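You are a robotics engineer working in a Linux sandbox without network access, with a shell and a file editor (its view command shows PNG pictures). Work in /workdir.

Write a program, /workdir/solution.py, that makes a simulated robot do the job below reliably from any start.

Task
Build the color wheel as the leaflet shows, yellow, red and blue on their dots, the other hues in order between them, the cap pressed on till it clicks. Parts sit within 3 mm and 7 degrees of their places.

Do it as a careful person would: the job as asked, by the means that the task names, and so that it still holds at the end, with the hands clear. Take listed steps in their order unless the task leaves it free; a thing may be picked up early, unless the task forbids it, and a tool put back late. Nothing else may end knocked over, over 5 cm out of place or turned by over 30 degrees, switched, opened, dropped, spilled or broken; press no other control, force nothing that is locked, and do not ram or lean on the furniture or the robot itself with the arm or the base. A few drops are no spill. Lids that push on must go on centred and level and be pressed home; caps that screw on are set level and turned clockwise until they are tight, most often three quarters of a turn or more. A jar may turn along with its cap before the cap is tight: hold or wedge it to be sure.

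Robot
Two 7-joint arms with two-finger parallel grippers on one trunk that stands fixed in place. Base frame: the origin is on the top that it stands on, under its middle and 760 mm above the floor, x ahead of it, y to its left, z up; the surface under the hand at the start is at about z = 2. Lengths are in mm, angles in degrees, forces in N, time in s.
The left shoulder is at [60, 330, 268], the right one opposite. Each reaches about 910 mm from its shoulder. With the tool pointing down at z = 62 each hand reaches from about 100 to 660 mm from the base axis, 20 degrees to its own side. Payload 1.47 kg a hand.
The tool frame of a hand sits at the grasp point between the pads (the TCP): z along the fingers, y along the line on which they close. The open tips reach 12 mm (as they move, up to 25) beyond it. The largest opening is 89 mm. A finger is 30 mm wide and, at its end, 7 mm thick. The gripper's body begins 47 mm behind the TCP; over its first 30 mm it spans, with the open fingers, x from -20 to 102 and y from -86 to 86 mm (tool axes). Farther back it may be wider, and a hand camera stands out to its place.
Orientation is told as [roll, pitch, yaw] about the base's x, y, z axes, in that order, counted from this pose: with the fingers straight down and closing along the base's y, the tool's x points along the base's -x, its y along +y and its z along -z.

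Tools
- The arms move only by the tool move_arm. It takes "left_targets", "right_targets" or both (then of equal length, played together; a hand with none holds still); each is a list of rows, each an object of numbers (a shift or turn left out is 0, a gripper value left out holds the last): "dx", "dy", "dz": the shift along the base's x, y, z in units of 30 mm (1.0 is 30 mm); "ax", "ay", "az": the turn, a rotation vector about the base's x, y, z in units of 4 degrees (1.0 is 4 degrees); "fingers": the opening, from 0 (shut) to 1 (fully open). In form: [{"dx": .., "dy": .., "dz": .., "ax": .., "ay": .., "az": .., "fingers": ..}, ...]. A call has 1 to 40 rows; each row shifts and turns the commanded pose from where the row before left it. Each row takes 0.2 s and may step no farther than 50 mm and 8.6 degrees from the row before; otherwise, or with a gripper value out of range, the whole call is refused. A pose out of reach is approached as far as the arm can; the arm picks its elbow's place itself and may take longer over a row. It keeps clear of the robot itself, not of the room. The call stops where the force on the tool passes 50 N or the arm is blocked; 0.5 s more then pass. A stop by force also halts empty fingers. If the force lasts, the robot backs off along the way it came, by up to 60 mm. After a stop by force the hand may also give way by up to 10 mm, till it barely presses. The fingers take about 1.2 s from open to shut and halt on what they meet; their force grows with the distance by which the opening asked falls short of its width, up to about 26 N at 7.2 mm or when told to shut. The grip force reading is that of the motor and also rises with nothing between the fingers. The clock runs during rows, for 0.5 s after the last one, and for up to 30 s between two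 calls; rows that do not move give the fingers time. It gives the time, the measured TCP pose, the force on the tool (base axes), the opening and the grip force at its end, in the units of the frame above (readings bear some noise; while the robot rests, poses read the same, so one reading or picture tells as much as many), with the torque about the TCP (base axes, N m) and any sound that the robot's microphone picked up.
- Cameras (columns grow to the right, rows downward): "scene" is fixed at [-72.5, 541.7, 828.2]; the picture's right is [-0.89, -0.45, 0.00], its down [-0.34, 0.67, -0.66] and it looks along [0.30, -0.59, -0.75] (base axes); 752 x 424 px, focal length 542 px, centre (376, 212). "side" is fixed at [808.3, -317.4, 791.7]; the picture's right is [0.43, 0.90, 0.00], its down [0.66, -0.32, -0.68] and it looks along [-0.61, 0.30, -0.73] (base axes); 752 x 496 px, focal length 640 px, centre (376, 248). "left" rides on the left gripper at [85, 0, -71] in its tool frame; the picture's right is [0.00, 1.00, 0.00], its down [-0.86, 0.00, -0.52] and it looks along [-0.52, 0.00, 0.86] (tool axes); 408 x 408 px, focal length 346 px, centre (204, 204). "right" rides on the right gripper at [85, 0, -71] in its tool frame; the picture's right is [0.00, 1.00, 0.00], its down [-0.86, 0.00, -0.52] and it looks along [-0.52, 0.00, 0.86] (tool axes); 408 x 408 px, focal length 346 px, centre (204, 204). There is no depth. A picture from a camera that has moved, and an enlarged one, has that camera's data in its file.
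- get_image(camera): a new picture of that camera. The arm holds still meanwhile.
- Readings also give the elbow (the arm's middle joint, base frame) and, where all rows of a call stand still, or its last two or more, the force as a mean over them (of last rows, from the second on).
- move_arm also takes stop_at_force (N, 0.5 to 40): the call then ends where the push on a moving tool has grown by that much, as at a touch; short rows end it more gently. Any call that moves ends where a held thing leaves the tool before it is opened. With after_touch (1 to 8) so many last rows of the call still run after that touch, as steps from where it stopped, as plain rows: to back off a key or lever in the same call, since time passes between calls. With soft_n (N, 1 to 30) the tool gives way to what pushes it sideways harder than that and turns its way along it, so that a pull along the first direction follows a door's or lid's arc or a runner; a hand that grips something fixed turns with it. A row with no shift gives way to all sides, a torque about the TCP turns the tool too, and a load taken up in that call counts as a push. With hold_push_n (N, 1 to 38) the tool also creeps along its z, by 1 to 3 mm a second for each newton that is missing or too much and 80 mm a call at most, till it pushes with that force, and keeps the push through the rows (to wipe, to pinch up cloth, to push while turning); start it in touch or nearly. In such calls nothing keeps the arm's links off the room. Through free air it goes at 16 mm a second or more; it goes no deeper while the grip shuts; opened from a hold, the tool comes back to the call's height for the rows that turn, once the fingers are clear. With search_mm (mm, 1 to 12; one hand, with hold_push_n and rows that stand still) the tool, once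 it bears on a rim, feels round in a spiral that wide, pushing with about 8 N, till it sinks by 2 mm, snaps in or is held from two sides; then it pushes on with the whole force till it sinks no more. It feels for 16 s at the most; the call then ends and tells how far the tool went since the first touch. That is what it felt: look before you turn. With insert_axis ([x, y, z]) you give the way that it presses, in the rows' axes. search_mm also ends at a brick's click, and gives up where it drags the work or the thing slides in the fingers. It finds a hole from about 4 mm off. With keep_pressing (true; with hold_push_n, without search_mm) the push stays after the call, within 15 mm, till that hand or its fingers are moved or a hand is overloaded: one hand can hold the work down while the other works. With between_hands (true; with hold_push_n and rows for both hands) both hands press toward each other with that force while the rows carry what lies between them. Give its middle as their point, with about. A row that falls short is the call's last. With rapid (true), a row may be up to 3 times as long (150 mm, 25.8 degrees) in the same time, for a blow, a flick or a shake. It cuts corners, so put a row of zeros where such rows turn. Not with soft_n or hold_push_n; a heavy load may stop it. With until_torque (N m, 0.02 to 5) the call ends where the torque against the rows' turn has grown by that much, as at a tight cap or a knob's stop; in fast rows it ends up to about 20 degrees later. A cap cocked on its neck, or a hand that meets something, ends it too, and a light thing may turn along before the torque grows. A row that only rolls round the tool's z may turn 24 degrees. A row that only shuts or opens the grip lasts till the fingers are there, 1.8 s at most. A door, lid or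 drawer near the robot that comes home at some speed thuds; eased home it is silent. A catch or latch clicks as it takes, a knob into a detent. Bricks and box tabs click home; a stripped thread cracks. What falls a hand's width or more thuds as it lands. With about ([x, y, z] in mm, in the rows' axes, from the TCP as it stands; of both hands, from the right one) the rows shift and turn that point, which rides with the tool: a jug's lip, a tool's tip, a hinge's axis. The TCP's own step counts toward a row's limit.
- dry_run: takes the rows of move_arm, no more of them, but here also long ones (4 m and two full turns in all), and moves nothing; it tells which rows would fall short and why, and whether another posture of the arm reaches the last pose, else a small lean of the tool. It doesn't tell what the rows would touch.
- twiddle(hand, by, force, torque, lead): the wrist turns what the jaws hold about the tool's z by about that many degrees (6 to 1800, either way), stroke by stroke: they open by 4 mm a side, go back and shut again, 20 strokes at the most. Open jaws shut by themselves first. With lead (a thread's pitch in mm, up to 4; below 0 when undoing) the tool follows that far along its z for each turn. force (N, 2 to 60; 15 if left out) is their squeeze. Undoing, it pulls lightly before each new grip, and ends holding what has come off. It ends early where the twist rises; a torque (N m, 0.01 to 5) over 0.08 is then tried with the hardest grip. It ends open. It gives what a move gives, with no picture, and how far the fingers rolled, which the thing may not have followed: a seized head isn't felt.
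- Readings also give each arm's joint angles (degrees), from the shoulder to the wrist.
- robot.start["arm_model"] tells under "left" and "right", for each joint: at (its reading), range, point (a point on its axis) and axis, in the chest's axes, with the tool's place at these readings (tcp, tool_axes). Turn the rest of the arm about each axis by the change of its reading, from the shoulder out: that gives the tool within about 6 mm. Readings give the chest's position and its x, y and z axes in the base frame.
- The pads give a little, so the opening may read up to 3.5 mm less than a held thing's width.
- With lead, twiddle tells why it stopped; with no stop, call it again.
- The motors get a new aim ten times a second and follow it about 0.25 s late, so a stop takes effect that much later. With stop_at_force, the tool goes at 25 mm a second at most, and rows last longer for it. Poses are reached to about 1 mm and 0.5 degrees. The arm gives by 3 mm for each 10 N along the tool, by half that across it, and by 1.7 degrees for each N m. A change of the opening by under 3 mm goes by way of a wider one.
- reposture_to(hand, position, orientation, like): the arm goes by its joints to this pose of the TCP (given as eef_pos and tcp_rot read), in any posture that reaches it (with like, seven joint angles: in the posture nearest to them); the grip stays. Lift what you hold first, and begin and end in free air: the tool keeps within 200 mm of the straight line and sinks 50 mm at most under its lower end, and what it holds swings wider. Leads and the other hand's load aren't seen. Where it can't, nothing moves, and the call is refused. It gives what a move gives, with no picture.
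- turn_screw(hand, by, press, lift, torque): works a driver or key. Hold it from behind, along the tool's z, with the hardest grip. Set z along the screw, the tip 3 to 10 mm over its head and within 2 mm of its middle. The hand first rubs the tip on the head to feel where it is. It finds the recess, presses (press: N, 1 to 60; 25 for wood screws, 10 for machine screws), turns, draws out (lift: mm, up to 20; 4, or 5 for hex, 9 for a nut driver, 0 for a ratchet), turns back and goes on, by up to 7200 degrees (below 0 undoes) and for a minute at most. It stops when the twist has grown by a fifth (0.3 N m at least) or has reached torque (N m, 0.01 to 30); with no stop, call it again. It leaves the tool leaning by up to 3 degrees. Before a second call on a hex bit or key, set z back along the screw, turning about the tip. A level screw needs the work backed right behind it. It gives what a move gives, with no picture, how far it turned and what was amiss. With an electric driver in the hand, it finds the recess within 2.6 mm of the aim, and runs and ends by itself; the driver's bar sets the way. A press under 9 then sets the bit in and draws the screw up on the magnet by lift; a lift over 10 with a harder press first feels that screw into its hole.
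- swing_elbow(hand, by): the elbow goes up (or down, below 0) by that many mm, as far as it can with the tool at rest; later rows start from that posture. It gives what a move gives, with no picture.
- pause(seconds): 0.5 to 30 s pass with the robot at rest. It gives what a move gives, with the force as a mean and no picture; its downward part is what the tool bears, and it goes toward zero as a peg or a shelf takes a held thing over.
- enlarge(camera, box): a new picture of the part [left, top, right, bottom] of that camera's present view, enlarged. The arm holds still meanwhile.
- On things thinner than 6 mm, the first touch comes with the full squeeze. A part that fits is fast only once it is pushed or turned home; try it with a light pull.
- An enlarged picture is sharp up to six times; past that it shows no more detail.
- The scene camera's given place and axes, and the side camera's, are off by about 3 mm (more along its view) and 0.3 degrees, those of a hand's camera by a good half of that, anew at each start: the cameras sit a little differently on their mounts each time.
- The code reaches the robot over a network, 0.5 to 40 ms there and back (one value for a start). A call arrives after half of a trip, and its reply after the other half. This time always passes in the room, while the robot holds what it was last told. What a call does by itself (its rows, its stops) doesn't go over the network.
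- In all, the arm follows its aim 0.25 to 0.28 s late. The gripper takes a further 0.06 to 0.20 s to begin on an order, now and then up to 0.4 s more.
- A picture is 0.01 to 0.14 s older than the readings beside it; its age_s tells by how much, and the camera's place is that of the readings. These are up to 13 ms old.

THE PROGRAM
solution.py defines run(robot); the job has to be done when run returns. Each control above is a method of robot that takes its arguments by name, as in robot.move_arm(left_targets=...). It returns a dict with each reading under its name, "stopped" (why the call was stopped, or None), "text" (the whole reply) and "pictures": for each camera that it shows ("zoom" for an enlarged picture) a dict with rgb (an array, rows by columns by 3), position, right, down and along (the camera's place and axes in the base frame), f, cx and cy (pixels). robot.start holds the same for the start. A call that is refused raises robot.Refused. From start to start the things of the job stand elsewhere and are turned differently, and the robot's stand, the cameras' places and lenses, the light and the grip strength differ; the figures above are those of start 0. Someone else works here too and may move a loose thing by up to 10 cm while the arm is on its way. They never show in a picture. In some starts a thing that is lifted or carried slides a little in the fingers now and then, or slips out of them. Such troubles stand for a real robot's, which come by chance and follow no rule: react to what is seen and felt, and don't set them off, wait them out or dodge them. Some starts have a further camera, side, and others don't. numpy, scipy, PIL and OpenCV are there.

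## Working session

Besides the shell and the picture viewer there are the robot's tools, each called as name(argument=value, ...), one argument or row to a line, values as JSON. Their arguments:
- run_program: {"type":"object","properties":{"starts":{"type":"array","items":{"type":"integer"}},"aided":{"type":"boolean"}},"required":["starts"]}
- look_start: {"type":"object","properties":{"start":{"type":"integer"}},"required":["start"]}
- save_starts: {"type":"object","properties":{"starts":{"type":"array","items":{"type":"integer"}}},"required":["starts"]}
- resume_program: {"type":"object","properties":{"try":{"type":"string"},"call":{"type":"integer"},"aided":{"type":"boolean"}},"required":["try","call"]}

Start 0 reads:
t: 0.0
left_eef_pos: [381.6, 261.7, 304.7]
left_tcp_rot: [0.0, 0.0, 0.0]
left_contact_force: [-0.8, 0.1, -0.1]
left_ft_torque: [0.0, -0.01, -0.03]
left_width: 88.7
left_gripper_force: 0.1
left_joint angles: [69.3, -43.1, -40.9, 130.2, -26.7, 85.5, -140.8]
left_elbow: [31.3, 502.1, 506.4]
right_eef_pos: [379.3, -98.0, 311.4]
right_tcp_rot: [0.0, 0.0, 0.0]
right_contact_force: [-0.3, -0.4, 0.6]
right_ft_torque: [-0.04, 0.0, 0.0]
right_width: 88.8
right_gripper_force: 0.0
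right_joint angles: [49.2, -16.8, -11.4, 120.1, -3.4, 76.5, -140.9]
right_elbow: [46.0, -362.4, 561.6]
chest position: [-0.1, 0.1, 268.2]
chest axes: [[1.0, -0.0002, 0.0], [0.0002, 1.0, 0.0], [0.0, 0.0, 1.0]]
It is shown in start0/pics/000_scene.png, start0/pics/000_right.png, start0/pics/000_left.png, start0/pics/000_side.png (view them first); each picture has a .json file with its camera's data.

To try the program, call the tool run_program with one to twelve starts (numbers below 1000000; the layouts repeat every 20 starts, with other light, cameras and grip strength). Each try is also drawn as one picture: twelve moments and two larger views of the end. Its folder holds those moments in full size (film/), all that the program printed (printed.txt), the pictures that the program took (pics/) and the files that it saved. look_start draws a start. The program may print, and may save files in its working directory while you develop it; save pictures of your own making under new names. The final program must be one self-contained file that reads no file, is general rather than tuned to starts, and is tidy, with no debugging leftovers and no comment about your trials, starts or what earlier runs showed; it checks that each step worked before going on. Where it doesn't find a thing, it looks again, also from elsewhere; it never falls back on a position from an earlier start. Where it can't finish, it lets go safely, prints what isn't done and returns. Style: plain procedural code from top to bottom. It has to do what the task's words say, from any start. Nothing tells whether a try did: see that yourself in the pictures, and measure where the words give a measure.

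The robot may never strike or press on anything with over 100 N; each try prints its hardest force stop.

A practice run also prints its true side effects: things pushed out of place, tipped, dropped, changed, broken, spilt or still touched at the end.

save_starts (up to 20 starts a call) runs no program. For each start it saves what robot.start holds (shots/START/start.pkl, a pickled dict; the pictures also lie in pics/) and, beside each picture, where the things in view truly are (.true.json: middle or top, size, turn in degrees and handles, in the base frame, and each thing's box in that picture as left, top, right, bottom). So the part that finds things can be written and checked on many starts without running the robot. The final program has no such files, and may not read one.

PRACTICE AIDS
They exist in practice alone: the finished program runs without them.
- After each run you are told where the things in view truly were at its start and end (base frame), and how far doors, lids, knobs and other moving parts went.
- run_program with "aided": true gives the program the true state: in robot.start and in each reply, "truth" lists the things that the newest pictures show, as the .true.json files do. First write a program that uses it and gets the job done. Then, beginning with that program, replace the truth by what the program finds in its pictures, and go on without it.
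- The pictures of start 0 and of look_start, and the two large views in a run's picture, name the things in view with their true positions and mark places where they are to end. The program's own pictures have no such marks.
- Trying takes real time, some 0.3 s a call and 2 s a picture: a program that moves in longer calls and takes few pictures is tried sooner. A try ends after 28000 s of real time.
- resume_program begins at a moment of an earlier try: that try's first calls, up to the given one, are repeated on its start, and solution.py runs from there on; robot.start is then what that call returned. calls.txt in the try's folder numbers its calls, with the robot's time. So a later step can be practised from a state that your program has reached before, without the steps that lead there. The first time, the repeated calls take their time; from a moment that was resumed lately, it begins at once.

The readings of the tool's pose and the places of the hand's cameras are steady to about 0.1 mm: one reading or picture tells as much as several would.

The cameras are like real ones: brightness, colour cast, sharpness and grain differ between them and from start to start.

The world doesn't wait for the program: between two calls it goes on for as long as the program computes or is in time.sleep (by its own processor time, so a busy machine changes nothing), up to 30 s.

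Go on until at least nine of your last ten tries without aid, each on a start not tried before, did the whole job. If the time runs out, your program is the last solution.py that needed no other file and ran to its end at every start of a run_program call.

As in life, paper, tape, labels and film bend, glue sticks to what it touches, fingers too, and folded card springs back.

```bash
cd /workdir; ls -laR . | head -60; nproc; free -g; for f in start0/pics/*.json; do echo $f; cat $f; echo; done
```

```text
.:
total 16
drwxr-xr-x  4 agent agent 4096 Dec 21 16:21 .
drwxr-xr-x 22 root  root  4096 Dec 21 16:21 ..
drwxr-xr-x  2 agent agent 4096 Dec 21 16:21 pics
drwxr-xr-x  3 agent agent 4096 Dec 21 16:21 start0

./pics:
total 8
drwxr-xr-x 2 agent agent 4096 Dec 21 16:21 .
drwxr-xr-x 4 agent agent 4096 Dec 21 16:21 ..

./start0:
total 12
drwxr-xr-x 3 agent agent 4096 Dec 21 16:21 .
drwxr-xr-x 4 agent agent 4096 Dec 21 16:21 ..
drwxr-xr-x 2 agent agent 4096 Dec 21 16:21 pics

./start0/pics:
total 1512
drwxr-xr-x 2 agent agent   4096 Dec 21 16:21 .
drwxr-xr-x 3 agent agent   4096 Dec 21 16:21 ..
-rw-r--r-- 1 agent agent    191 Jan  1  1970 000_left.json
-rw-r--r-- 1 agent agent 250938 Jan  1  1970 000_left.png
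-rw-r--r-- 1 agent agent    191 Jan  1  1970 000_right.json
-rw-r--r-- 1 agent agent 227733 Jan  1  1970 000_right.png
-rw-r--r-- 1 agent agent    196 Jan  1  1970 000_scene.json
-rw-r--r-- 1 agent agent 467339 Jan  1  1970 000_scene.png
-rw-r--r-- 1 agent agent    194 Jan  1  1970 000_side.json
-rw-r--r-- 1 agent agent 567078 Jan  1  1970 000_side.png
2
               total        used        free      shared  buff/cache   available
Mem:               3           0           3           0           0           3
Swap:              0           0           0
start0/pics/000_left.json
{"position": [297.1, 263.1, 375.1], "right": [0.0003, 1.0, 0.0019], "down": [0.8553, -0.0012, 0.5182], "along": [0.5182, 0.0015, -0.8553], "f": 345.5, "cx": 204.0, "cy": 204.0, "age_s": 0.05}
start0/pics/000_right.json
{"position": [293.9, -98.7, 382.3], "right": [0.0001, 1.0, 0.0012], "down": [0.8556, -0.0007, 0.5178], "along": [0.5178, 0.001, -0.8556], "f": 345.5, "cx": 204.0, "cy": 204.0, "age_s": 0.038}
start0/pics/000_scene.json
{"position": [-72.5, 541.7, 828.2], "right": [-0.8931, -0.4498, 0.0], "down": [-0.3394, 0.6738, -0.6563], "along": [0.2952, -0.5862, -0.7545], "f": 542.5, "cx": 376.0, "cy": 212.0, "age_s": 0.106}
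start0/pics/000_side.json
{"position": [808.3, -317.4, 791.7], "right": [0.4347, 0.9006, 0.0], "down": [0.658, -0.3176, -0.6828], "along": [-0.6149, 0.2968, -0.7306], "f": 639.8, "cx": 376.0, "cy": 248.0, "age_s": 0.112}
```

View /workdir/start0/pics/000_scene.png

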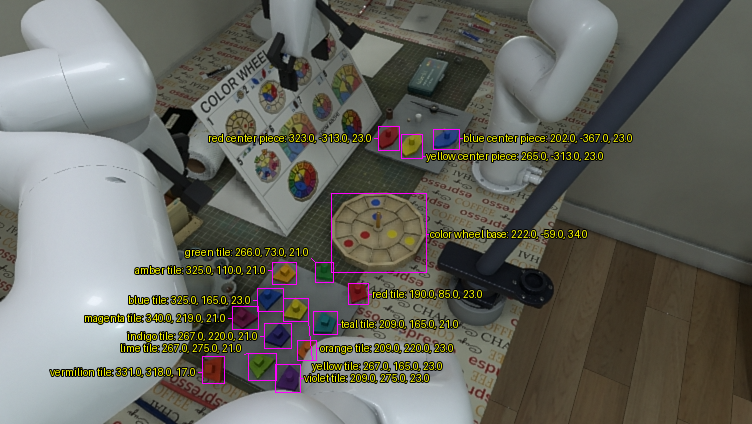

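View /workdir/start0/pics/000_right.png

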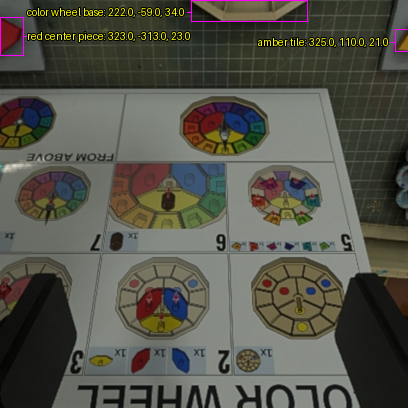

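View /workdir/start0/pics/000_left.png

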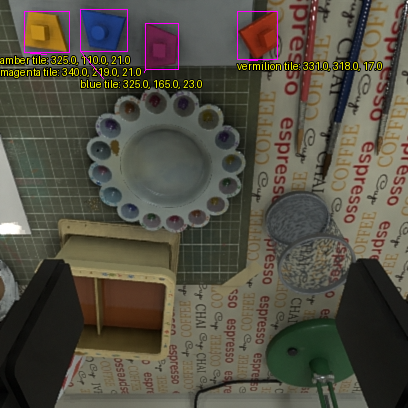

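View /workdir/start0/pics/000_side.png

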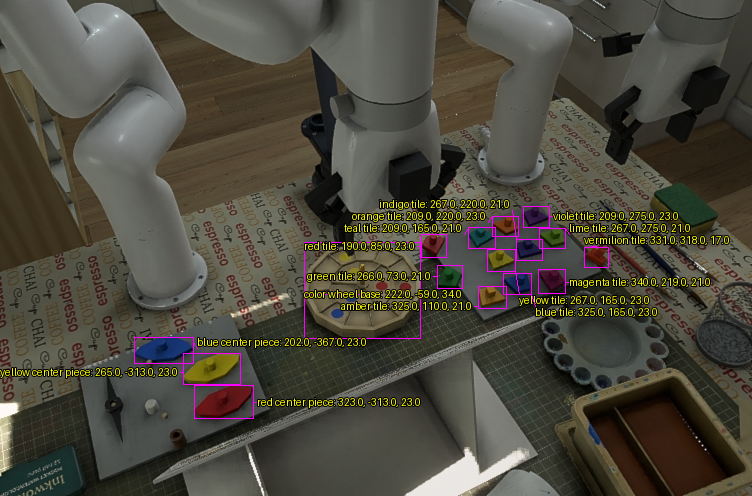

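save_starts(
  starts=[0,1,2,3,4,5,6,7,8,9,10,11,12,13,14,15,16,17,18,19],
)

```text
shots/0: start.pkl, pics/000_scene.true.json, pics/000_right.true.json, pics/000_left.true.json, pics/000_side.true.json
shots/1: start.pkl, pics/000_scene.true.json, pics/000_right.true.json, pics/000_left.true.json, pics/000_side.true.json
shots/2: start.pkl, pics/000_scene.true.json, pics/000_right.true.json, pics/000_left.true.json, pics/000_side.true.json
shots/3: start.pkl, pics/000_scene.true.json, pics/000_right.true.json, pics/000_left.true.json, pics/000_side.true.json
shots/4: start.pkl, pics/000_scene.true.json, pics/000_right.true.json, pics/000_left.true.json, pics/000_side.true.json
shots/5: start.pkl, pics/000_scene.true.json, pics/000_right.true.json, pics/000_left.true.json, pics/000_side.true.json
shots/6: start.pkl, pics/000_scene.true.json, pics/000_right.true.json, pics/000_left.true.json, pics/000_side.true.json
shots/7: start.pkl, pics/000_scene.true.json, pics/000_right.true.json, pics/000_left.true.json, pics/000_side.true.json
shots/8: start.pkl, pics/000_scene.true.json, pics/000_right.true.json, pics/000_left.true.json, pics/000_side.true.json
shots/9: start.pkl, pics/000_scene.true.json, pics/000_right.true.json, pics/000_left.true.json, pics/000_side.true.json
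shots/10: start.pkl, pics/000_scene.true.json, pics/000_right.true.json, pics/000_left.true.json, pics/000_side.true.json
shots/11: start.pkl, pics/000_scene.true.json, pics/000_right.true.json, pics/000_left.true.json, pics/000_side.true.json
shots/12: start.pkl, pics/000_scene.true.json, pics/000_right.true.json, pics/000_left.true.json, pics/000_side.true.json
shots/13: start.pkl, pics/000_scene.true.json, pics/000_right.true.json, pics/000_left.true.json, pics/000_side.true.json
shots/14: start.pkl, pics/000_scene.true.json, pics/000_right.true.json, pics/000_left.true.json, pics/000_side.true.json
shots/15: start.pkl, pics/000_scene.true.json, pics/000_right.true.json, pics/000_left.true.json, pics/000_side.true.json
shots/16: start.pkl, pics/000_scene.true.json, pics/000_right.true.json, pics/000_left.true.json, pics/000_side.true.json
shots/17: start.pkl, pics/000_scene.true.json, pics/000_right.true.json, pics/000_left.true.json, pics/000_side.true.json
shots/18: start.pkl, pics/000_scene.true.json, pics/000_right.true.json, pics/000_left.true.json, pics/000_side.true.json
shots/19: start.pkl, pics/000_scene.true.json, pics/000_right.true.json, pics/000_left.true.json, pics/000_side.true.json
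```

```bash
cd /workdir; ls shots/0 shots/0/pics; cat shots/0/pics/000_side.true.json; echo; python3 -c "
import pickle
d=pickle.load(open('shots/0/start.pkl','rb'))
for k,v in d.items():
    if k=='pictures':
        for c,p in v.items(): print(c,{a:(b if a!='rgb' else b.shape) for a,b in p.items()})
    else: print(k,repr(v))
"; python3 -V; pip list 2>/dev/null
```

```text
shots/0:
pics
start.pkl

shots/0/pics:
000_left.json
000_left.png
000_left.true.json
000_right.json
000_right.png
000_right.true.json
000_scene.json
000_scene.png
000_scene.true.json
000_side.json
000_side.png
000_side.true.json
{"time_s": 0.0, "things": [{"name": "color wheel base", "centre": [222.0, -59.0, 34.0], "size": [179.0, 179.0, 65.0], "yaw": 90.0, "tilt": 1, "foot_top_z": [-1.0, 68.0], "box": [304, 242, 420, 338]}, {"name": "yellow tile", "centre": [267.0, 165.0, 23.0], "size": [40.0, 30.0, 25.0], "yaw": -90.0, "tilt": 0, "foot_top_z": [10.0, 35.0], "box": [487, 249, 515, 271]}, {"name": "amber tile", "centre": [325.0, 110.0, 21.0], "size": [40.0, 30.0, 22.0], "yaw": -98.0, "tilt": 0, "foot_top_z": [10.0, 32.0], "box": [478, 286, 506, 308]}, {"name": "orange tile", "centre": [209.0, 220.0, 23.0], "size": [40.0, 30.0, 25.0], "yaw": 90.0, "tilt": 0, "foot_top_z": [10.0, 35.0], "box": [492, 216, 518, 236]}, {"name": "vermilion tile", "centre": [331.0, 318.0, 17.0], "size": [40.0, 30.0, 22.0], "yaw": 115.0, "tilt": 24, "foot_top_z": [-3.0, 37.0], "box": [584, 247, 608, 267]}, {"name": "red tile", "centre": [190.0, 85.0, 23.0], "size": [40.0, 30.0, 25.0], "yaw": -52.0, "tilt": 0, "foot_top_z": [10.0, 35.0], "box": [421, 234, 446, 257]}, {"name": "magenta tile", "centre": [340.0, 219.0, 21.0], "size": [40.0, 30.0, 22.0], "yaw": 173.0, "tilt": 0, "foot_top_z": [10.0, 32.0], "box": [538, 269, 565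, 293]}, {"name": "violet tile", "centre": [209.0, 275.0, 23.0], "size": [40.0, 30.0, 25.0], "yaw": -90.0, "tilt": 0, "foot_top_z": [10.0, 35.0], "box": [523, 206, 549, 227]}, {"name": "indigo tile", "centre": [267.0, 220.0, 21.0], "size": [40.0, 30.0, 22.0], "yaw": -98.0, "tilt": 0, "foot_top_z": [10.0, 32.0], "box": [516, 239, 542, 260]}, {"name": "blue tile", "centre": [325.0, 165.0, 23.0], "size": [40.0, 30.0, 25.0], "yaw": 80.0, "tilt": 0, "foot_top_z": [10.0, 35.0], "box": [503, 273, 531, 294]}, {"name": "teal tile", "centre": [209.0, 165.0, 21.0], "size": [40.0, 30.0, 22.0], "yaw": -80.0, "tilt": 0, "foot_top_z": [10.0, 32.0], "box": [468, 227, 495, 248]}, {"name": "green tile", "centre": [266.0, 73.0, 21.0], "size": [40.0, 30.0, 25.0], "yaw": 126.0, "tilt": 16, "foot_top_z": [2.0, 40.0], "box": [437, 265, 462, 288]}, {"name": "lime tile", "centre": [267.0, 275.0, 21.0], "size": [40.0, 30.0, 22.0], "yaw": 80.0, "tilt": 0, "foot_top_z": [10.0, 32.0], "box": [539, 228, 565, 248]}, {"name": "yellow center piece", "centre": [265.0, -313.0, 23.0], "size": [82.0, 37.0, 25.0], "yaw": -90.0, "tilt": 0, "foot_top_z": [10.0, 35.0], "box": [183, 353, 240, 384]}, {"name": "red center piece", "centre": [323.0, -313.0, 23.0], "size": [82.0, 37.0, 25.0], "yaw": -90.0, "tilt": 0, "foot_top_z": [10.0, 35.0], "box": [194, 385, 253, 418]}, {"name": "blue center piece", "centre": [202.0, -367.0, 23.0], "size": [82.0, 37.0, 25.0], "yaw": 71.0, "tilt": 0, "foot_top_z": [10.0, 35.0], "box": [134, 337, 193, 363]}]}
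stopped None
text 't: 0.0\nleft_eef_pos: [381.6, 261.7, 304.7]\nleft_tcp_rot: [0.0, 0.0, 0.0]\nleft_contact_force: [-0.8, 0.1, -0.1]\nleft_ft_torque: [0.0, -0.01, -0.03]\nleft_width: 88.7\nleft_gripper_force: 0.1\nleft_joint angles: [69.3, -43.1, -40.9, 130.2, -26.7, 85.5, -140.8]\nleft_elbow: [31.3, 502.1, 506.4]\nright_eef_pos: [379.3, -98.0, 311.4]\nright_tcp_rot: [0.0, 0.0, 0.0]\nright_contact_force: [-0.3, -0.4, 0.6]\nright_ft_torque: [-0.04, 0.0, 0.0]\nright_width: 88.8\nright_gripper_force: 0.0\nright_joint angles: [49.2, -16.8, -11.4, 120.1, -3.4, 76.5, -140.9]\nright_elbow: [46.0, -362.4, 561.6]\nchest position: [-0.1, 0.1, 268.2]\nchest axes: [[1.0, -0.0002, 0.0], [0.0002, 1.0, 0.0], [0.0, 0.0, 1.0]]'
t 0.0
left_eef_pos [381.6, 261.7, 304.7]
left_tcp_rot [0.0, 0.0, 0.0]
left_contact_force [-0.8, 0.1, -0.1]
left_ft_torque [0.0, -0.01, -0.03]
left_width 88.7
left_gripper_force 0.1
left_joint angles [69.3, -43.1, -40.9, 130.2, -26.7, 85.5, -140.8]
left_elbow [31.3, 502.1, 506.4]
right_eef_pos [379.3, -98.0, 311.4]
right_tcp_rot [0.0, 0.0, 0.0]
right_contact_force [-0.3, -0.4, 0.6]
right_ft_torque [-0.04, 0.0, 0.0]
right_width 88.8
right_gripper_force 0.0
right_joint angles [49.2, -16.8, -11.4, 120.1, -3.4, 76.5, -140.9]
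right_elbow [46.0, -362.4, 561.6]
chest position [-0.1, 0.1, 268.2]
chest axes [[1.0, -0.0002, 0.0], [0.0002, 1.0, 0.0], [0.0, 0.0, 1.0]]
scene {'position': array([-72.5, 541.7, 828.2]), 'right': array([-0.8931, -0.4498,  0.    ]), 'down': array([-0.3394,  0.6738, -0.6563]), 'along': array([ 0.2952, -0.5862, -0.7545]), 'f': 542.5, 'cx': 376.0, 'cy': 212.0, 'age_s': 0.106, 'rgb': (424, 752, 3)}
right {'position': array([293.9, -98.7, 382.3]), 'right': array([1.0e-04, 1.0e+00, 1.2e-03]), 'down': array([ 8.556e-01, -7.000e-04,  5.178e-01]), 'along': array([ 0.5178,  0.001 , -0.8556]), 'f': 345.5, 'cx': 204.0, 'cy': 204.0, 'age_s': 0.038, 'rgb': (408, 408, 3)}
left {'position': array([297.1, 263.1, 375.1]), 'right': array([3.0e-04, 1.0e+00, 1.9e-03]), 'down': array([ 0.8553, -0.0012,  0.5182]), 'along': array([ 0.5182,  0.0015, -0.8553]), 'f': 345.5, 'cx': 204.0, 'cy': 204.0, 'age_s': 0.05, 'rgb': (408, 408, 3)}
side {'position': array([ 808.3, -317.4,  791.7]), 'right': array([0.4347, 0.9006, 0.    ]), 'down': array([ 0.658 , -0.3176, -0.6828]), 'along': array([-0.6149,  0.2968, -0.7306]), 'f': 639.8, 'cx': 376.0, 'cy': 248.0, 'age_s': 0.112, 'rgb': (496, 752, 3)}
arm_model {'left': {'at': [69.31, -43.05, -40.93, 130.21, -26.68, 85.53, -140.82], 'range': [[-175.0, 175.0], [-116.0, 118.0], [-175.0, 175.0], [-3.0, 181.0], [-175.0, 175.0], [-95.0, 178.0], [-175.0, 175.0]], 'point': [[60.0, 330.0, 0.0], [60.0, 330.0, 0.0], [-10.7, 517.1, 214.1], [31.8, 502.2, 241.2], [322.6, 309.9, 283.6], [322.6, 309.9, 283.6], [381.5, 261.9, 186.6]], 'axis': [[0.0, 0.0, -1.0], [0.9355, 0.3532, 0.0], [0.2411, -0.6386, -0.7308], [0.5377, 0.7148, -0.4472], [-0.7727, 0.63, 0.0779], [0.6319, 0.775, 0.0005], [-0.0003, -0.0004, 1.0]], 'slides': [False, False, False, False, False, False, False], 'tcp':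 [381.5, 262.0, 36.8], 'tool_axes': [[-1.0, 0.0002, -0.0003], [0.0002, 1.0, 0.0004], [0.0003, 0.0004, -1.0]]}, 'right': {'at': [49.16, -16.79, -11.36, 120.05, -3.36, 76.46, -140.93], 'range': [[-175.0, 175.0], [-116.0, 118.0], [-175.0, 175.0], [-3.0, 181.0], [-175.0, 175.0], [-95.0, 178.0], [-175.0, 175.0]], 'point': [[60.0, -330.0, 0.0], [60.0, -330.0, 0.0], [4.7, -394.0, 280.5], [44.7, -363.5, 295.4], [320.2, -145.8, 290.4], [320.2, -145.8, 290.4], [379.2, -97.9, 193.4]], 'axis': [[0.0, 0.0, 1.0], [-0.7566, 0.6539, 0.0], [-0.1889, -0.2186, 0.9574], [-0.6185, 0.7838, 0.0569], [0.7548, 0.6126, -0.2343], [-0.6302, 0.7764, 0.0], [-0.0001, -0.0001, -1.0]], 'slides': [False, False, False, False, False, False, False], 'tcp': [379.2, -97.9, 43.6], 'tool_axes': [[-1.0, 0.0001, 0.0001], [0.0001, 1.0, -0.0001], [-0.0001, -0.0001, -1.0]]}}
Python 3.13.15
```

```bash
cd /workdir; python3 -c "
import cv2, numpy as np, scipy
print(cv2.__version__, np.__version__, scipy.__version__)
import pickle, json, os
ims=[]
for s in range(20):
    d=pickle.load(open(f'shots/{s}/start.pkl','rb'))
    im=d['pictures']['scene']['rgb'][:,:,::-1].copy()
    cv2.putText(im,str(s),(10,30),0,1,(0,255,255),2)
    ims.append(im)
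    print(s, im.shape, list(d['pictures']), d['left_eef_pos'], d['right_eef_pos'], d['chest position'], d['pictures']['scene']['position'], d['pictures']['scene']['f'], d['pictures']['left']['f'])
os.makedirs('v',exist_ok=True)
for k in range(0,20,4):
    m=np.vstack([np.hstack(ims[k:k+2]),np.hstack(ims[k+2:k+4])])
    cv2.imwrite(f'v/scene{k}.png',m)
"
for s in 0 1 2 3 4 5 6 7; do echo == $s; python3 - <<E
import json,glob
T={}
for f in glob.glob('shots/$s/pics/*.true.json'):
    for t in json.load(open(f))['things']: T[t['name']]=t
for n,t in sorted(T.items()): print(n,t['centre'],t['size'],t['yaw'],t['tilt'],t['foot_top_z'], [k for k in t if k not in ('name','centre','size','yaw','tilt','foot_top_z','box')])
E
done
```

```text
4.12.0 2.3.5 1.16.1
0 (424, 752, 3) ['scene', 'right', 'left', 'side'] [381.6, 261.7, 304.7] [379.3, -98.0, 311.4] [-0.1, 0.1, 268.2] [-72.5 541.7 828.2] 542.5 345.5
1 (424, 752, 3) ['scene', 'right', 'left', 'side'] [395.0, 427.3, 340.0] [387.9, 53.0, 292.4] [-0.0, 0.0, 267.9] [-101.7   10.6  784.8] 273.9 345.5
2 (424, 752, 3) ['scene', 'right', 'left', 'side'] [413.1, 415.0, 344.9] [524.2, -7.0, 311.3] [-0.0, 0.1, 268.0] [ 678.3 -604.   725. ] 503.1 345.5
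3 (424, 752, 3) ['scene', 'right', 'left', 'side'] [377.4, 511.8, 320.5] [387.8, 53.8, 313.8] [0.1, -0.0, 267.9] [ 831.9 -254.3  750.8] 510.7 345.5
4 (424, 752, 3) ['scene', 'right', 'left', 'side'] [361.5, 289.0, 353.2] [389.5, -41.7, 332.8] [0.1, -0.1, 268.0] [ 766.4 -560.2  669.6] 486.6 345.5
5 (424, 752, 3) ['scene', 'right', 'left', 'side'] [425.5, 479.3, 249.7] [462.3, 22.5, 352.2] [-0.1, 0.0, 268.1] [ 406.2 -705.6  721.5] 442.9 345.5
6 (424, 752, 3) ['scene', 'right', 'left', 'side'] [403.0, 466.8, 317.4] [388.4, 51.1, 293.2] [0.0, 0.2, 268.0] [799.  170.4 887. ] 582.5 345.5
7 (424, 752, 3) ['scene', 'right', 'left', 'side'] [429.3, 482.0, 259.6] [461.7, 31.5, 318.7] [0.0, 0.1, 268.0] [ 539.5 -681.   638.9] 457.4 345.5
8 (424, 752, 3) ['scene', 'right', 'left', 'side'] [450.6, 430.1, 313.7] [461.9, 27.9, 341.2] [0.2, 0.1, 268.0] [ 415.6 -550.3  871. ] 518.8 345.5
9 (424, 752, 3) ['scene', 'right', 'left', 'side'] [380.5, 263.1, 350.7] [384.1, -74.9, 294.0] [0.0, -0.1, 268.1] [ 692.8 -596.2  679.1] 461.6 345.5
10 (424, 752, 3) ['scene', 'right', 'left', 'side'] [390.3, 248.9, 298.4] [378.6, -100.0, 305.7] [0.0, -0.0, 268.1] [-123.7  418.6  839.7] 572.9 345.5
11 (424, 752, 3) ['scene', 'right', 'left', 'side'] [417.0, 371.7, 273.9] [457.1, -72.8, 255.9] [-0.2, 0.1, 268.2] [-100.5   -7.9  785.4] 293.9 345.5
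12 (424, 752, 3) ['scene', 'right', 'left', 'side'] [399.3, 501.4, 324.8] [390.4, 32.4, 330.7] [-0.1, -0.0, 267.9] [-99.   -0.8 786.3] 318.4 345.5
13 (424, 752, 3) ['scene', 'right', 'left', 'side'] [397.3, 502.7, 287.1] [462.5, 16.7, 279.3] [-0.0, 0.1, 267.9] [ 388.1 -658.7  716.5] 426.1 345.5
14 (424, 752, 3) ['scene', 'right', 'left', 'side'] [402.7, 227.8, 287.3] [376.7, -107.0, 332.9] [0.0, -0.1, 268.0] [-94.3  -1.  790.6] 329.5 345.5
15 (424, 752, 3) ['scene', 'right', 'left', 'side'] [375.0, 546.7, 258.0] [455.0, 85.2, 261.6] [0.1, 0.0, 267.9] [829.7 361.2 851.4] 582.5 345.5
16 (424, 752, 3) ['scene', 'right', 'left', 'side'] [445.5, 457.2, 347.1] [459.4, 56.2, 247.9] [0.0, -0.0, 268.0] [ 361.2 -708.8  731.4] 440.1 345.5
17 (424, 752, 3) ['scene', 'right', 'left', 'side'] [387.1, 58.1, 302.5] [471.0, -342.8, 273.6] [0.1, -0.0, 267.9] [-125.4  183.9  897.2] 456.0 345.5
18 (424, 752, 3) ['scene', 'right', 'left', 'side'] [197.6, 706.1, 354.7] [462.8, 0.1, 276.3] [0.0, -0.0, 267.9] [-102.7   13.1  784.4] 326.1 345.5
19 (424, 752, 3) ['scene', 'right', 'left', 'side'] [396.8, 237.9, 322.1] [364.4, -143.4, 311.5] [-0.1, -0.1, 267.9] [ 843.4 -422.6  681.5] 538.5 345.5
== 0
amber tile [325.0, 110.0, 21.0] [40.0, 30.0, 22.0] -98.0 0 [10.0, 32.0] []
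blue center piece [202.0, -367.0, 23.0] [82.0, 37.0, 25.0] 71.0 0 [10.0, 35.0] []
blue tile [325.0, 165.0, 23.0] [40.0, 30.0, 25.0] 80.0 0 [10.0, 35.0] []
color wheel base [222.0, -59.0, 34.0] [179.0, 179.0, 65.0] 90.0 1 [-1.0, 68.0] []
green tile [266.0, 73.0, 21.0] [40.0, 30.0, 25.0] 126.0 16 [2.0, 40.0] []
indigo tile [267.0, 220.0, 21.0] [40.0, 30.0, 22.0] -98.0 0 [10.0, 32.0] []
lime tile [267.0, 275.0, 21.0] [40.0, 30.0, 22.0] 80.0 0 [10.0, 32.0] []
magenta tile [340.0, 219.0, 21.0] [40.0, 30.0, 22.0] 173.0 0 [10.0, 32.0] []
orange tile [209.0, 220.0, 23.0] [40.0, 30.0, 25.0] 90.0 0 [10.0, 35.0] []
red center piece [323.0, -313.0, 23.0] [82.0, 37.0, 25.0] -90.0 0 [10.0, 35.0] []
red tile [190.0, 85.0, 23.0] [40.0, 30.0, 25.0] -52.0 0 [10.0, 35.0] []
teal tile [209.0, 165.0, 21.0] [40.0, 30.0, 22.0] -80.0 0 [10.0, 32.0] []
vermilion tile [331.0, 318.0, 17.0] [40.0, 30.0, 22.0] 115.0 24 [-3.0, 37.0] []
violet tile [209.0, 275.0, 23.0] [40.0, 30.0, 25.0] -90.0 0 [10.0, 35.0] []
yellow center piece [265.0, -313.0, 23.0] [82.0, 37.0, 25.0] -90.0 0 [10.0, 35.0] []
yellow tile [267.0, 165.0, 23.0] [40.0, 30.0, 25.0] -90.0 0 [10.0, 35.0] []
== 1
amber tile [325.0, 210.0, 21.0] [40.0, 30.0, 22.0] -98.0 0 [10.0, 32.0] []
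blue center piece [170.0, -232.0, 21.0] [82.0, 37.0, 25.0] -47.0 17 [-3.0, 45.0] []
blue tile [325.0, 265.0, 23.0] [40.0, 30.0, 25.0] 80.0 0 [10.0, 35.0] []
color wheel base [220.0, -19.0, 34.0] [179.0, 179.0, 65.0] 102.0 1 [-1.0, 68.0] []
green tile [264.0, 183.0, 23.0] [40.0, 30.0, 25.0] -20.0 0 [10.0, 35.0] []
indigo tile [267.0, 320.0, 21.0] [40.0, 30.0, 22.0] -98.0 0 [10.0, 32.0] []
lime tile [267.0, 375.0, 21.0] [40.0, 30.0, 22.0] 80.0 0 [10.0, 32.0] []
magenta tile [333.0, 355.0, 21.0] [40.0, 30.0, 22.0] -2.0 0 [10.0, 32.0] []
orange tile [209.0, 320.0, 23.0] [40.0, 30.0, 25.0] 90.0 0 [10.0, 35.0] []
red center piece [323.0, -213.0, 23.0] [82.0, 37.0, 25.0] -90.0 0 [10.0, 35.0] []
red tile [198.0, 207.0, 23.0] [40.0, 30.0, 25.0] -109.0 0 [10.0, 35.0] []
teal tile [209.0, 265.0, 21.0] [40.0, 30.0, 22.0] -80.0 0 [10.0, 32.0] []
vermilion tile [336.0, 414.0, 19.0] [40.0, 30.0, 22.0] 46.0 20 [0.0, 38.0] []
violet tile [198.0, 416.0, 20.0] [40.0, 30.0, 25.0] -42.0 19 [0.0, 39.0] []
yellow center piece [265.0, -213.0, 23.0] [82.0, 37.0, 25.0] -90.0 0 [10.0, 35.0] []
yellow tile [267.0, 265.0, 23.0] [40.0, 30.0, 25.0] -90.0 0 [10.0, 35.0] []
== 2
amber tile [356.0, 171.0, 18.0] [40.0, 30.0, 22.0] 0.0 24 [2.0, 34.0] []
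blue center piece [181.0, -161.0, 23.0] [82.0, 37.0, 25.0] 57.0 0 [10.0, 35.0] []
blue tile [325.0, 265.0, 23.0] [40.0, 30.0, 25.0] 80.0 0 [10.0, 35.0] []
color wheel base [225.0, 35.0, 34.0] [179.0, 179.0, 65.0] 179.0 1 [-1.0, 68.0] []
green tile [267.0, 210.0, 23.0] [40.0, 30.0, 25.0] 90.0 0 [10.0, 35.0] []
indigo tile [267.0, 320.0, 21.0] [40.0, 30.0, 22.0] -98.0 0 [10.0, 32.0] []
lime tile [267.0, 375.0, 21.0] [40.0, 30.0, 22.0] 80.0 0 [10.0, 32.0] []
magenta tile [325.0, 320.0, 21.0] [40.0, 30.0, 22.0] -105.0 0 [10.0, 32.0] []
orange tile [209.0, 320.0, 23.0] [40.0, 30.0, 25.0] 90.0 0 [10.0, 35.0] []
red center piece [315.0, -255.0, 23.0] [82.0, 37.0, 25.0] 8.0 0 [10.0, 35.0] []
red tile [209.0, 210.0, 23.0] [40.0, 30.0, 25.0] -105.0 0 [10.0, 35.0] []
teal tile [209.0, 265.0, 21.0] [40.0, 30.0, 22.0] -80.0 0 [10.0, 32.0] []
vermilion tile [325.0, 375.0, 21.0] [40.0, 30.0, 22.0] -80.0 0 [10.0, 32.0] []
violet tile [209.0, 375.0, 23.0] [40.0, 30.0, 25.0] -90.0 0 [10.0, 35.0] []
yellow center piece [266.0, -147.0, 21.0] [82.0, 37.0, 25.0] -91.0 9 [2.0, 39.0] []
yellow tile [267.0, 265.0, 23.0] [40.0, 30.0, 25.0] -90.0 0 [10.0, 35.0] []
== 3
amber tile [325.0, 260.0, 21.0] [40.0, 30.0, 22.0] -98.0 0 [10.0, 32.0] []
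blue center piece [207.0, -163.0, 23.0] [82.0, 37.0, 25.0] -90.0 0 [10.0, 35.0] []
blue tile [325.0, 315.0, 23.0] [40.0, 30.0, 25.0] 80.0 0 [10.0, 35.0] []
color wheel base [267.0, 60.0, 35.0] [179.0, 179.0, 65.0] -90.0 0 [2.0, 67.0] []
green tile [267.0, 260.0, 23.0] [40.0, 30.0, 25.0] 90.0 0 [10.0, 35.0] []
indigo tile [267.0, 370.0, 21.0] [40.0, 30.0, 22.0] -98.0 0 [10.0, 32.0] []
lime tile [267.0, 456.0, 21.0] [40.0, 30.0, 22.0] -138.0 0 [10.0, 32.0] []
magenta tile [325.0, 370.0, 21.0] [40.0, 30.0, 22.0] -105.0 0 [10.0, 32.0] []
orange tile [209.0, 370.0, 23.0] [40.0, 30.0, 25.0] 90.0 0 [10.0, 35.0] []
red center piece [323.0, -163.0, 23.0] [82.0, 37.0, 25.0] -90.0 0 [10.0, 35.0] []
red tile [163.0, 223.0, 17.0] [40.0, 30.0, 25.0] -131.0 22 [-3.0, 37.0] []
teal tile [202.0, 295.0, 21.0] [40.0, 30.0, 22.0] 79.0 0 [10.0, 32.0] []
vermilion tile [337.0, 445.0, 21.0] [40.0, 30.0, 22.0] 172.0 0 [10.0, 32.0] []
violet tile [209.0, 425.0, 23.0] [40.0, 30.0, 25.0] -90.0 0 [10.0, 35.0] []
yellow center piece [265.0, -163.0, 23.0] [82.0, 37.0, 25.0] -90.0 0 [10.0, 35.0] []
yellow tile [267.0, 315.0, 23.0] [40.0, 30.0, 25.0] -90.0 0 [10.0, 35.0] []
== 4
amber tile [325.0, 111.0, 21.0] [40.0, 30.0, 22.0] -98.0 0 [10.0, 32.0] []
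blue center piece [191.0, -284.0, 23.0] [82.0, 37.0, 25.0] -90.0 0 [10.0, 35.0] []
blue tile [325.0, 165.0, 23.0] [40.0, 30.0, 25.0] 80.0 0 [10.0, 35.0] []
color wheel base [266.0, -88.0, 35.0] [179.0, 179.0, 65.0] -92.0 0 [2.0, 67.0] []
green tile [267.0, 111.0, 23.0] [40.0, 30.0, 25.0] 90.0 0 [10.0, 35.0] []
indigo tile [267.0, 221.0, 21.0] [40.0, 30.0, 22.0] -98.0 0 [10.0, 32.0] []
lime tile [267.0, 314.0, 18.0] [40.0, 30.0, 22.0] 139.0 27 [-3.0, 39.0] []
magenta tile [325.0, 221.0, 21.0] [40.0, 30.0, 22.0] -105.0 0 [10.0, 32.0] []
orange tile [209.0, 221.0, 23.0] [40.0, 30.0, 25.0] 90.0 0 [10.0, 35.0] []
red center piece [320.0, -307.0, 23.0] [82.0, 37.0, 25.0] -93.0 0 [10.0, 35.0] []
red tile [216.0, 72.0, 20.0] [40.0, 30.0, 25.0] -97.0 18 [2.0, 39.0] []
teal tile [209.0, 165.0, 21.0] [40.0, 30.0, 22.0] -80.0 0 [10.0, 32.0] []
vermilion tile [329.0, 295.0, 21.0] [40.0, 30.0, 22.0] -5.0 0 [10.0, 32.0] []
violet tile [209.0, 276.0, 23.0] [40.0, 30.0, 25.0] -90.0 0 [10.0, 35.0] []
yellow center piece [257.0, -354.0, 23.0] [82.0, 37.0, 25.0] -88.0 0 [10.0, 35.0] []
yellow tile [267.0, 166.0, 23.0] [40.0, 30.0, 25.0] -90.0 0 [10.0, 35.0] []
== 5
amber tile [317.0, 184.0, 21.0] [40.0, 30.0, 22.0] 95.0 0 [10.0, 32.0] []
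blue center piece [179.0, -197.0, 23.0] [82.0, 37.0, 25.0] 28.0 0 [10.0, 35.0] []
blue tile [333.0, 237.0, 23.0] [40.0, 30.0, 25.0] -173.0 0 [10.0, 35.0] []
color wheel base [229.0, 39.0, 34.0] [179.0, 179.0, 65.0] 171.0 1 [-1.0, 68.0] []
green tile [267.0, 210.0, 23.0] [40.0, 30.0, 25.0] 90.0 0 [10.0, 35.0] []
indigo tile [267.0, 320.0, 21.0] [40.0, 30.0, 22.0] -98.0 0 [10.0, 32.0] []
lime tile [267.0, 375.0, 21.0] [40.0, 30.0, 22.0] 80.0 0 [10.0, 32.0] []
magenta tile [325.0, 320.0, 21.0] [40.0, 30.0, 22.0] -105.0 0 [10.0, 32.0] []
orange tile [209.0, 320.0, 23.0] [40.0, 30.0, 25.0] 90.0 0 [10.0, 35.0] []
red center piece [323.0, -213.0, 23.0] [82.0, 37.0, 25.0] -90.0 0 [10.0, 35.0] []
red tile [207.0, 173.0, 20.0] [40.0, 30.0, 25.0] -13.0 25 [1.0, 40.0] []
teal tile [209.0, 265.0, 21.0] [40.0, 30.0, 22.0] -80.0 0 [10.0, 32.0] []
vermilion tile [325.0, 375.0, 21.0] [40.0, 30.0, 22.0] -80.0 0 [10.0, 32.0] []
violet tile [209.0, 375.0, 23.0] [40.0, 30.0, 25.0] -90.0 0 [10.0, 35.0] []
yellow center piece [265.0, -213.0, 23.0] [82.0, 37.0, 25.0] -90.0 0 [10.0, 35.0] []
yellow tile [267.0, 265.0, 23.0] [40.0, 30.0, 25.0] -90.0 0 [10.0, 35.0] []
== 6
amber tile [325.0, 210.0, 21.0] [40.0, 30.0, 22.0] -98.0 0 [10.0, 32.0] []
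blue center piece [170.0, -207.0, 20.0] [82.0, 37.0, 25.0] 81.0 28 [-3.0, 43.0] []
blue tile [325.0, 265.0, 23.0] [40.0, 30.0, 25.0] 80.0 0 [10.0, 35.0] []
color wheel base [230.0, 4.0, 34.0] [179.0, 179.0, 65.0] -169.0 1 [-1.0, 68.0] []
green tile [267.0, 210.0, 23.0] [40.0, 30.0, 25.0] 90.0 0 [10.0, 35.0] []
indigo tile [267.0, 320.0, 21.0] [40.0, 30.0, 22.0] -98.0 0 [10.0, 32.0] []
lime tile [267.0, 375.0, 21.0] [40.0, 30.0, 22.0] 80.0 0 [10.0, 32.0] []
magenta tile [325.0, 320.0, 21.0] [40.0, 30.0, 22.0] -105.0 0 [10.0, 32.0] []
orange tile [209.0, 320.0, 23.0] [40.0, 30.0, 25.0] 90.0 0 [10.0, 35.0] []
red center piece [323.0, -213.0, 23.0] [82.0, 37.0, 25.0] -90.0 0 [10.0, 35.0] []
red tile [209.0, 210.0, 23.0] [40.0, 30.0, 25.0] -105.0 0 [10.0, 35.0] []
teal tile [209.0, 265.0, 21.0] [40.0, 30.0, 22.0] -80.0 0 [10.0, 32.0] []
vermilion tile [341.0, 413.0, 19.0] [40.0, 30.0, 22.0] -86.0 26 [0.0, 38.0] []
violet tile [164.0, 385.0, 19.0] [40.0, 30.0, 25.0] 75.0 39 [0.0, 38.0] []
yellow center piece [265.0, -213.0, 23.0] [82.0, 37.0, 25.0] -90.0 0 [10.0, 35.0] []
yellow tile [267.0, 265.0, 23.0] [40.0, 30.0, 25.0] -90.0 0 [10.0, 35.0] []
== 7
amber tile [325.0, 210.0, 21.0] [40.0, 30.0, 22.0] -98.0 0 [10.0, 32.0] []
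blue center piece [182.0, -207.0, 23.0] [82.0, 37.0, 25.0] 108.0 0 [10.0, 35.0] []
blue tile [325.0, 265.0, 23.0] [40.0, 30.0, 25.0] 80.0 0 [10.0, 35.0] []
color wheel base [243.0, -23.0, 35.0] [179.0, 179.0, 65.0] -80.0 0 [2.0, 67.0] []
green tile [267.0, 210.0, 23.0] [40.0, 30.0, 25.0] 90.0 0 [10.0, 35.0] []
indigo tile [267.0, 320.0, 21.0] [40.0, 30.0, 22.0] -98.0 0 [10.0, 32.0] []
lime tile [267.0, 375.0, 21.0] [40.0, 30.0, 22.0] 80.0 0 [10.0, 32.0] []
magenta tile [325.0, 320.0, 21.0] [40.0, 30.0, 22.0] -105.0 0 [10.0, 32.0] []
orange tile [165.0, 330.0, 18.0] [40.0, 30.0, 25.0] -89.0 28 [-1.0, 36.0] []
red center piece [323.0, -213.0, 23.0] [82.0, 37.0, 25.0] -90.0 0 [10.0, 35.0] []
red tile [167.0, 190.0, 19.0] [40.0, 30.0, 25.0] -71.0 28 [-2.0, 40.0] []
teal tile [209.0, 265.0, 21.0] [40.0, 30.0, 22.0] -80.0 0 [10.0, 32.0] []
vermilion tile [325.0, 375.0, 21.0] [40.0, 30.0, 22.0] -80.0 0 [10.0, 32.0] []
violet tile [200.0, 397.0, 23.0] [40.0, 30.0, 25.0] -6.0 0 [10.0, 35.0] []
yellow center piece [265.0, -213.0, 23.0] [82.0, 37.0, 25.0] -90.0 0 [10.0, 35.0] []
yellow tile [267.0, 265.0, 23.0] [40.0, 30.0, 25.0] -90.0 0 [10.0, 35.0] []
```

View /workdir/v/scene0.png

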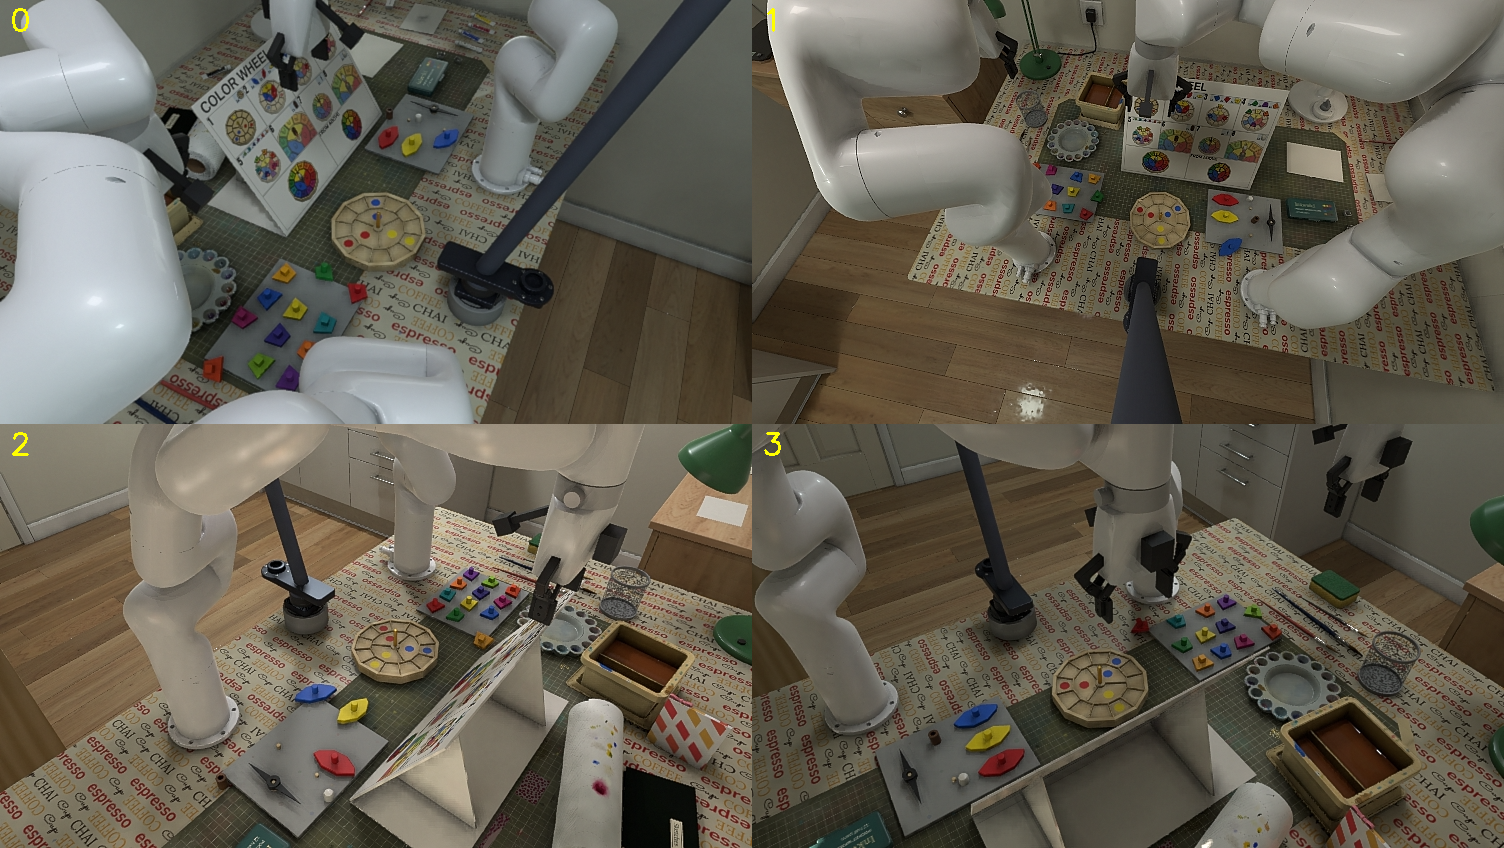

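View /workdir/v/scene4.png

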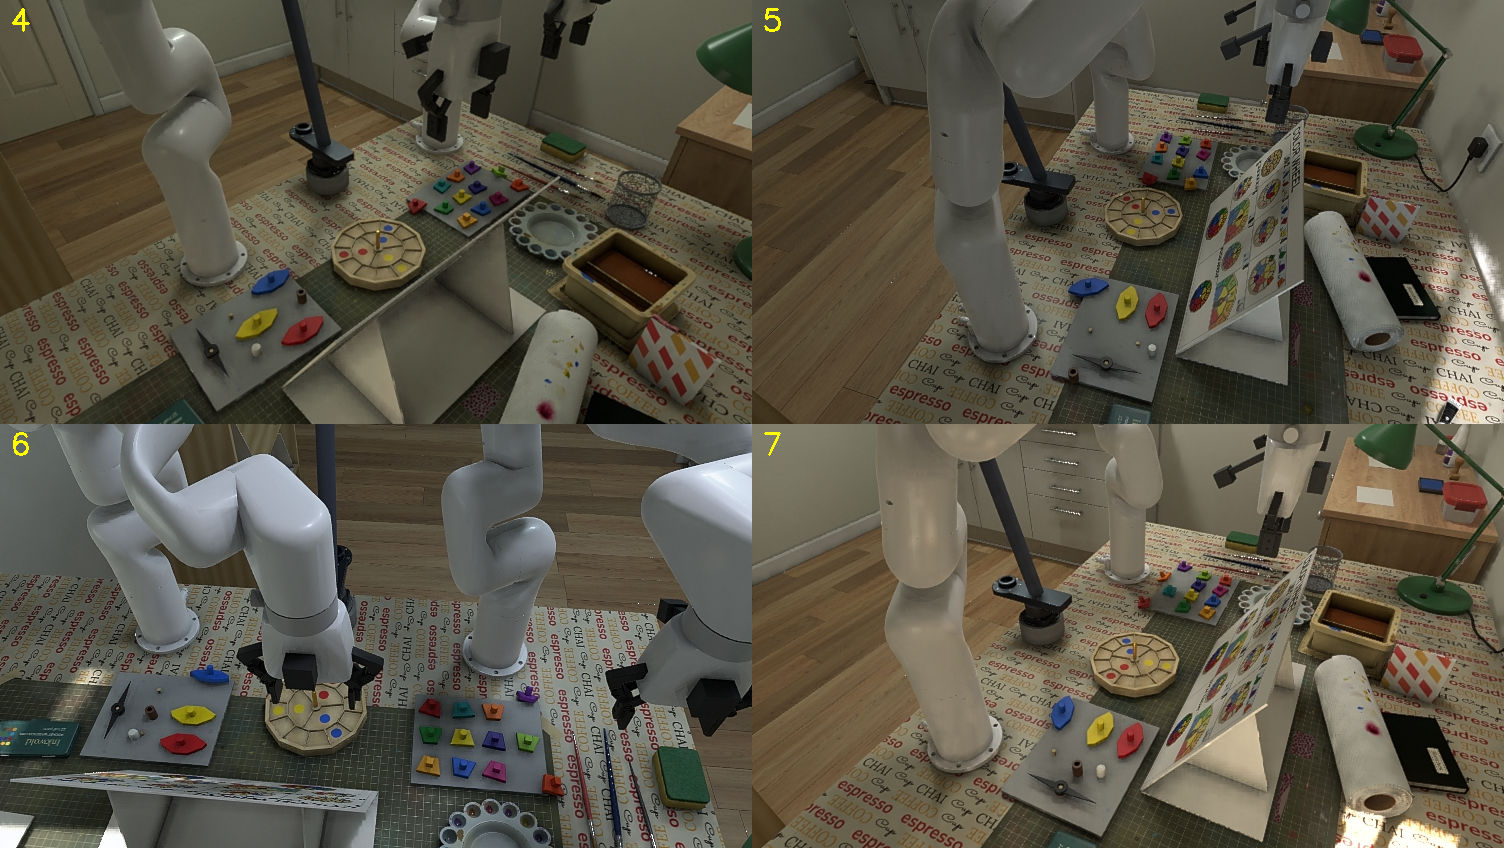

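```bash
cd /workdir; cat > lib0.py <<'E'
import numpy as np, cv2, pickle, json
from scipy.spatial.transform import Rotation as Rot
R0=np.diag([-1.,1.,-1.])
S={}
def note(r):
    S['r']=r; return r
def pose(h):
    r=S['r']
    return np.array(r[h+'_eef_pos'],float), Rot.from_euler('xyz',r[h+'_tcp_rot'],degrees=True)
def rows(p0,R0_,p1,R1,step=40,astep=8,fingers=None):
    rv=(R1*R0_.inv()).as_rotvec(degrees=True)
    d=np.array(p1,float)-p0
    n=int(max(1,np.ceil(np.linalg.norm(d)/step),np.ceil(np.linalg.norm(rv)/astep)))
    row=dict(zip(['dx','dy','dz','ax','ay','az'],[float(x) for x in list(d/n/30)+list(rv/n/4)]))
    if fingers is not None: row['fingers']=fingers
    return [dict(row) for _ in range(n)]
def go(robot,h,p,rpy,**k):
    p0,Ra=pose(h)
    rs=rows(p0,Ra,p,Rot.from_euler('xyz',rpy,degrees=True),fingers=k.pop('fingers',None))
    r=note(robot.move_arm(**{h+'_targets':rs},**k))
    print(h,'->',p,rpy,'got',r[h+'_eef_pos'],r[h+'_tcp_rot'],r[h+'_joint angles'],r['stopped'],r['t'], list(r.get('pictures',{})))
    return r
def save(name,pic):
    cv2.imwrite(name+'.png',pic['rgb'][:,:,::-1])
    pickle.dump(pic,open(name+'.pkl','wb'))
E
cat lib0.py > solution.py; cat >> solution.py <<'E'
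def run(robot):
    note(robot.start)
    r=go(robot,'right',[330,-130,330],[0,-20,0])
    print(r['text'])
    r=robot.get_image(camera='right'); print(r['text']); save('leaf',r['pictures']['right'])
    for i,b in enumerate([[0,100,204,304],[204,100,408,304],[0,0,204,204],[204,0,408,204],[102,100,306,304]]):
        r=robot.enlarge(camera='right',box=b); print(r['text']); save('leaf%d'%i,r['pictures']['zoom'])
        print({k:v for k,v in r['pictures']['zoom'].items() if k!='rgb'}, r['pictures']['zoom']['rgb'].shape)
E
```

```text
(no output)
```

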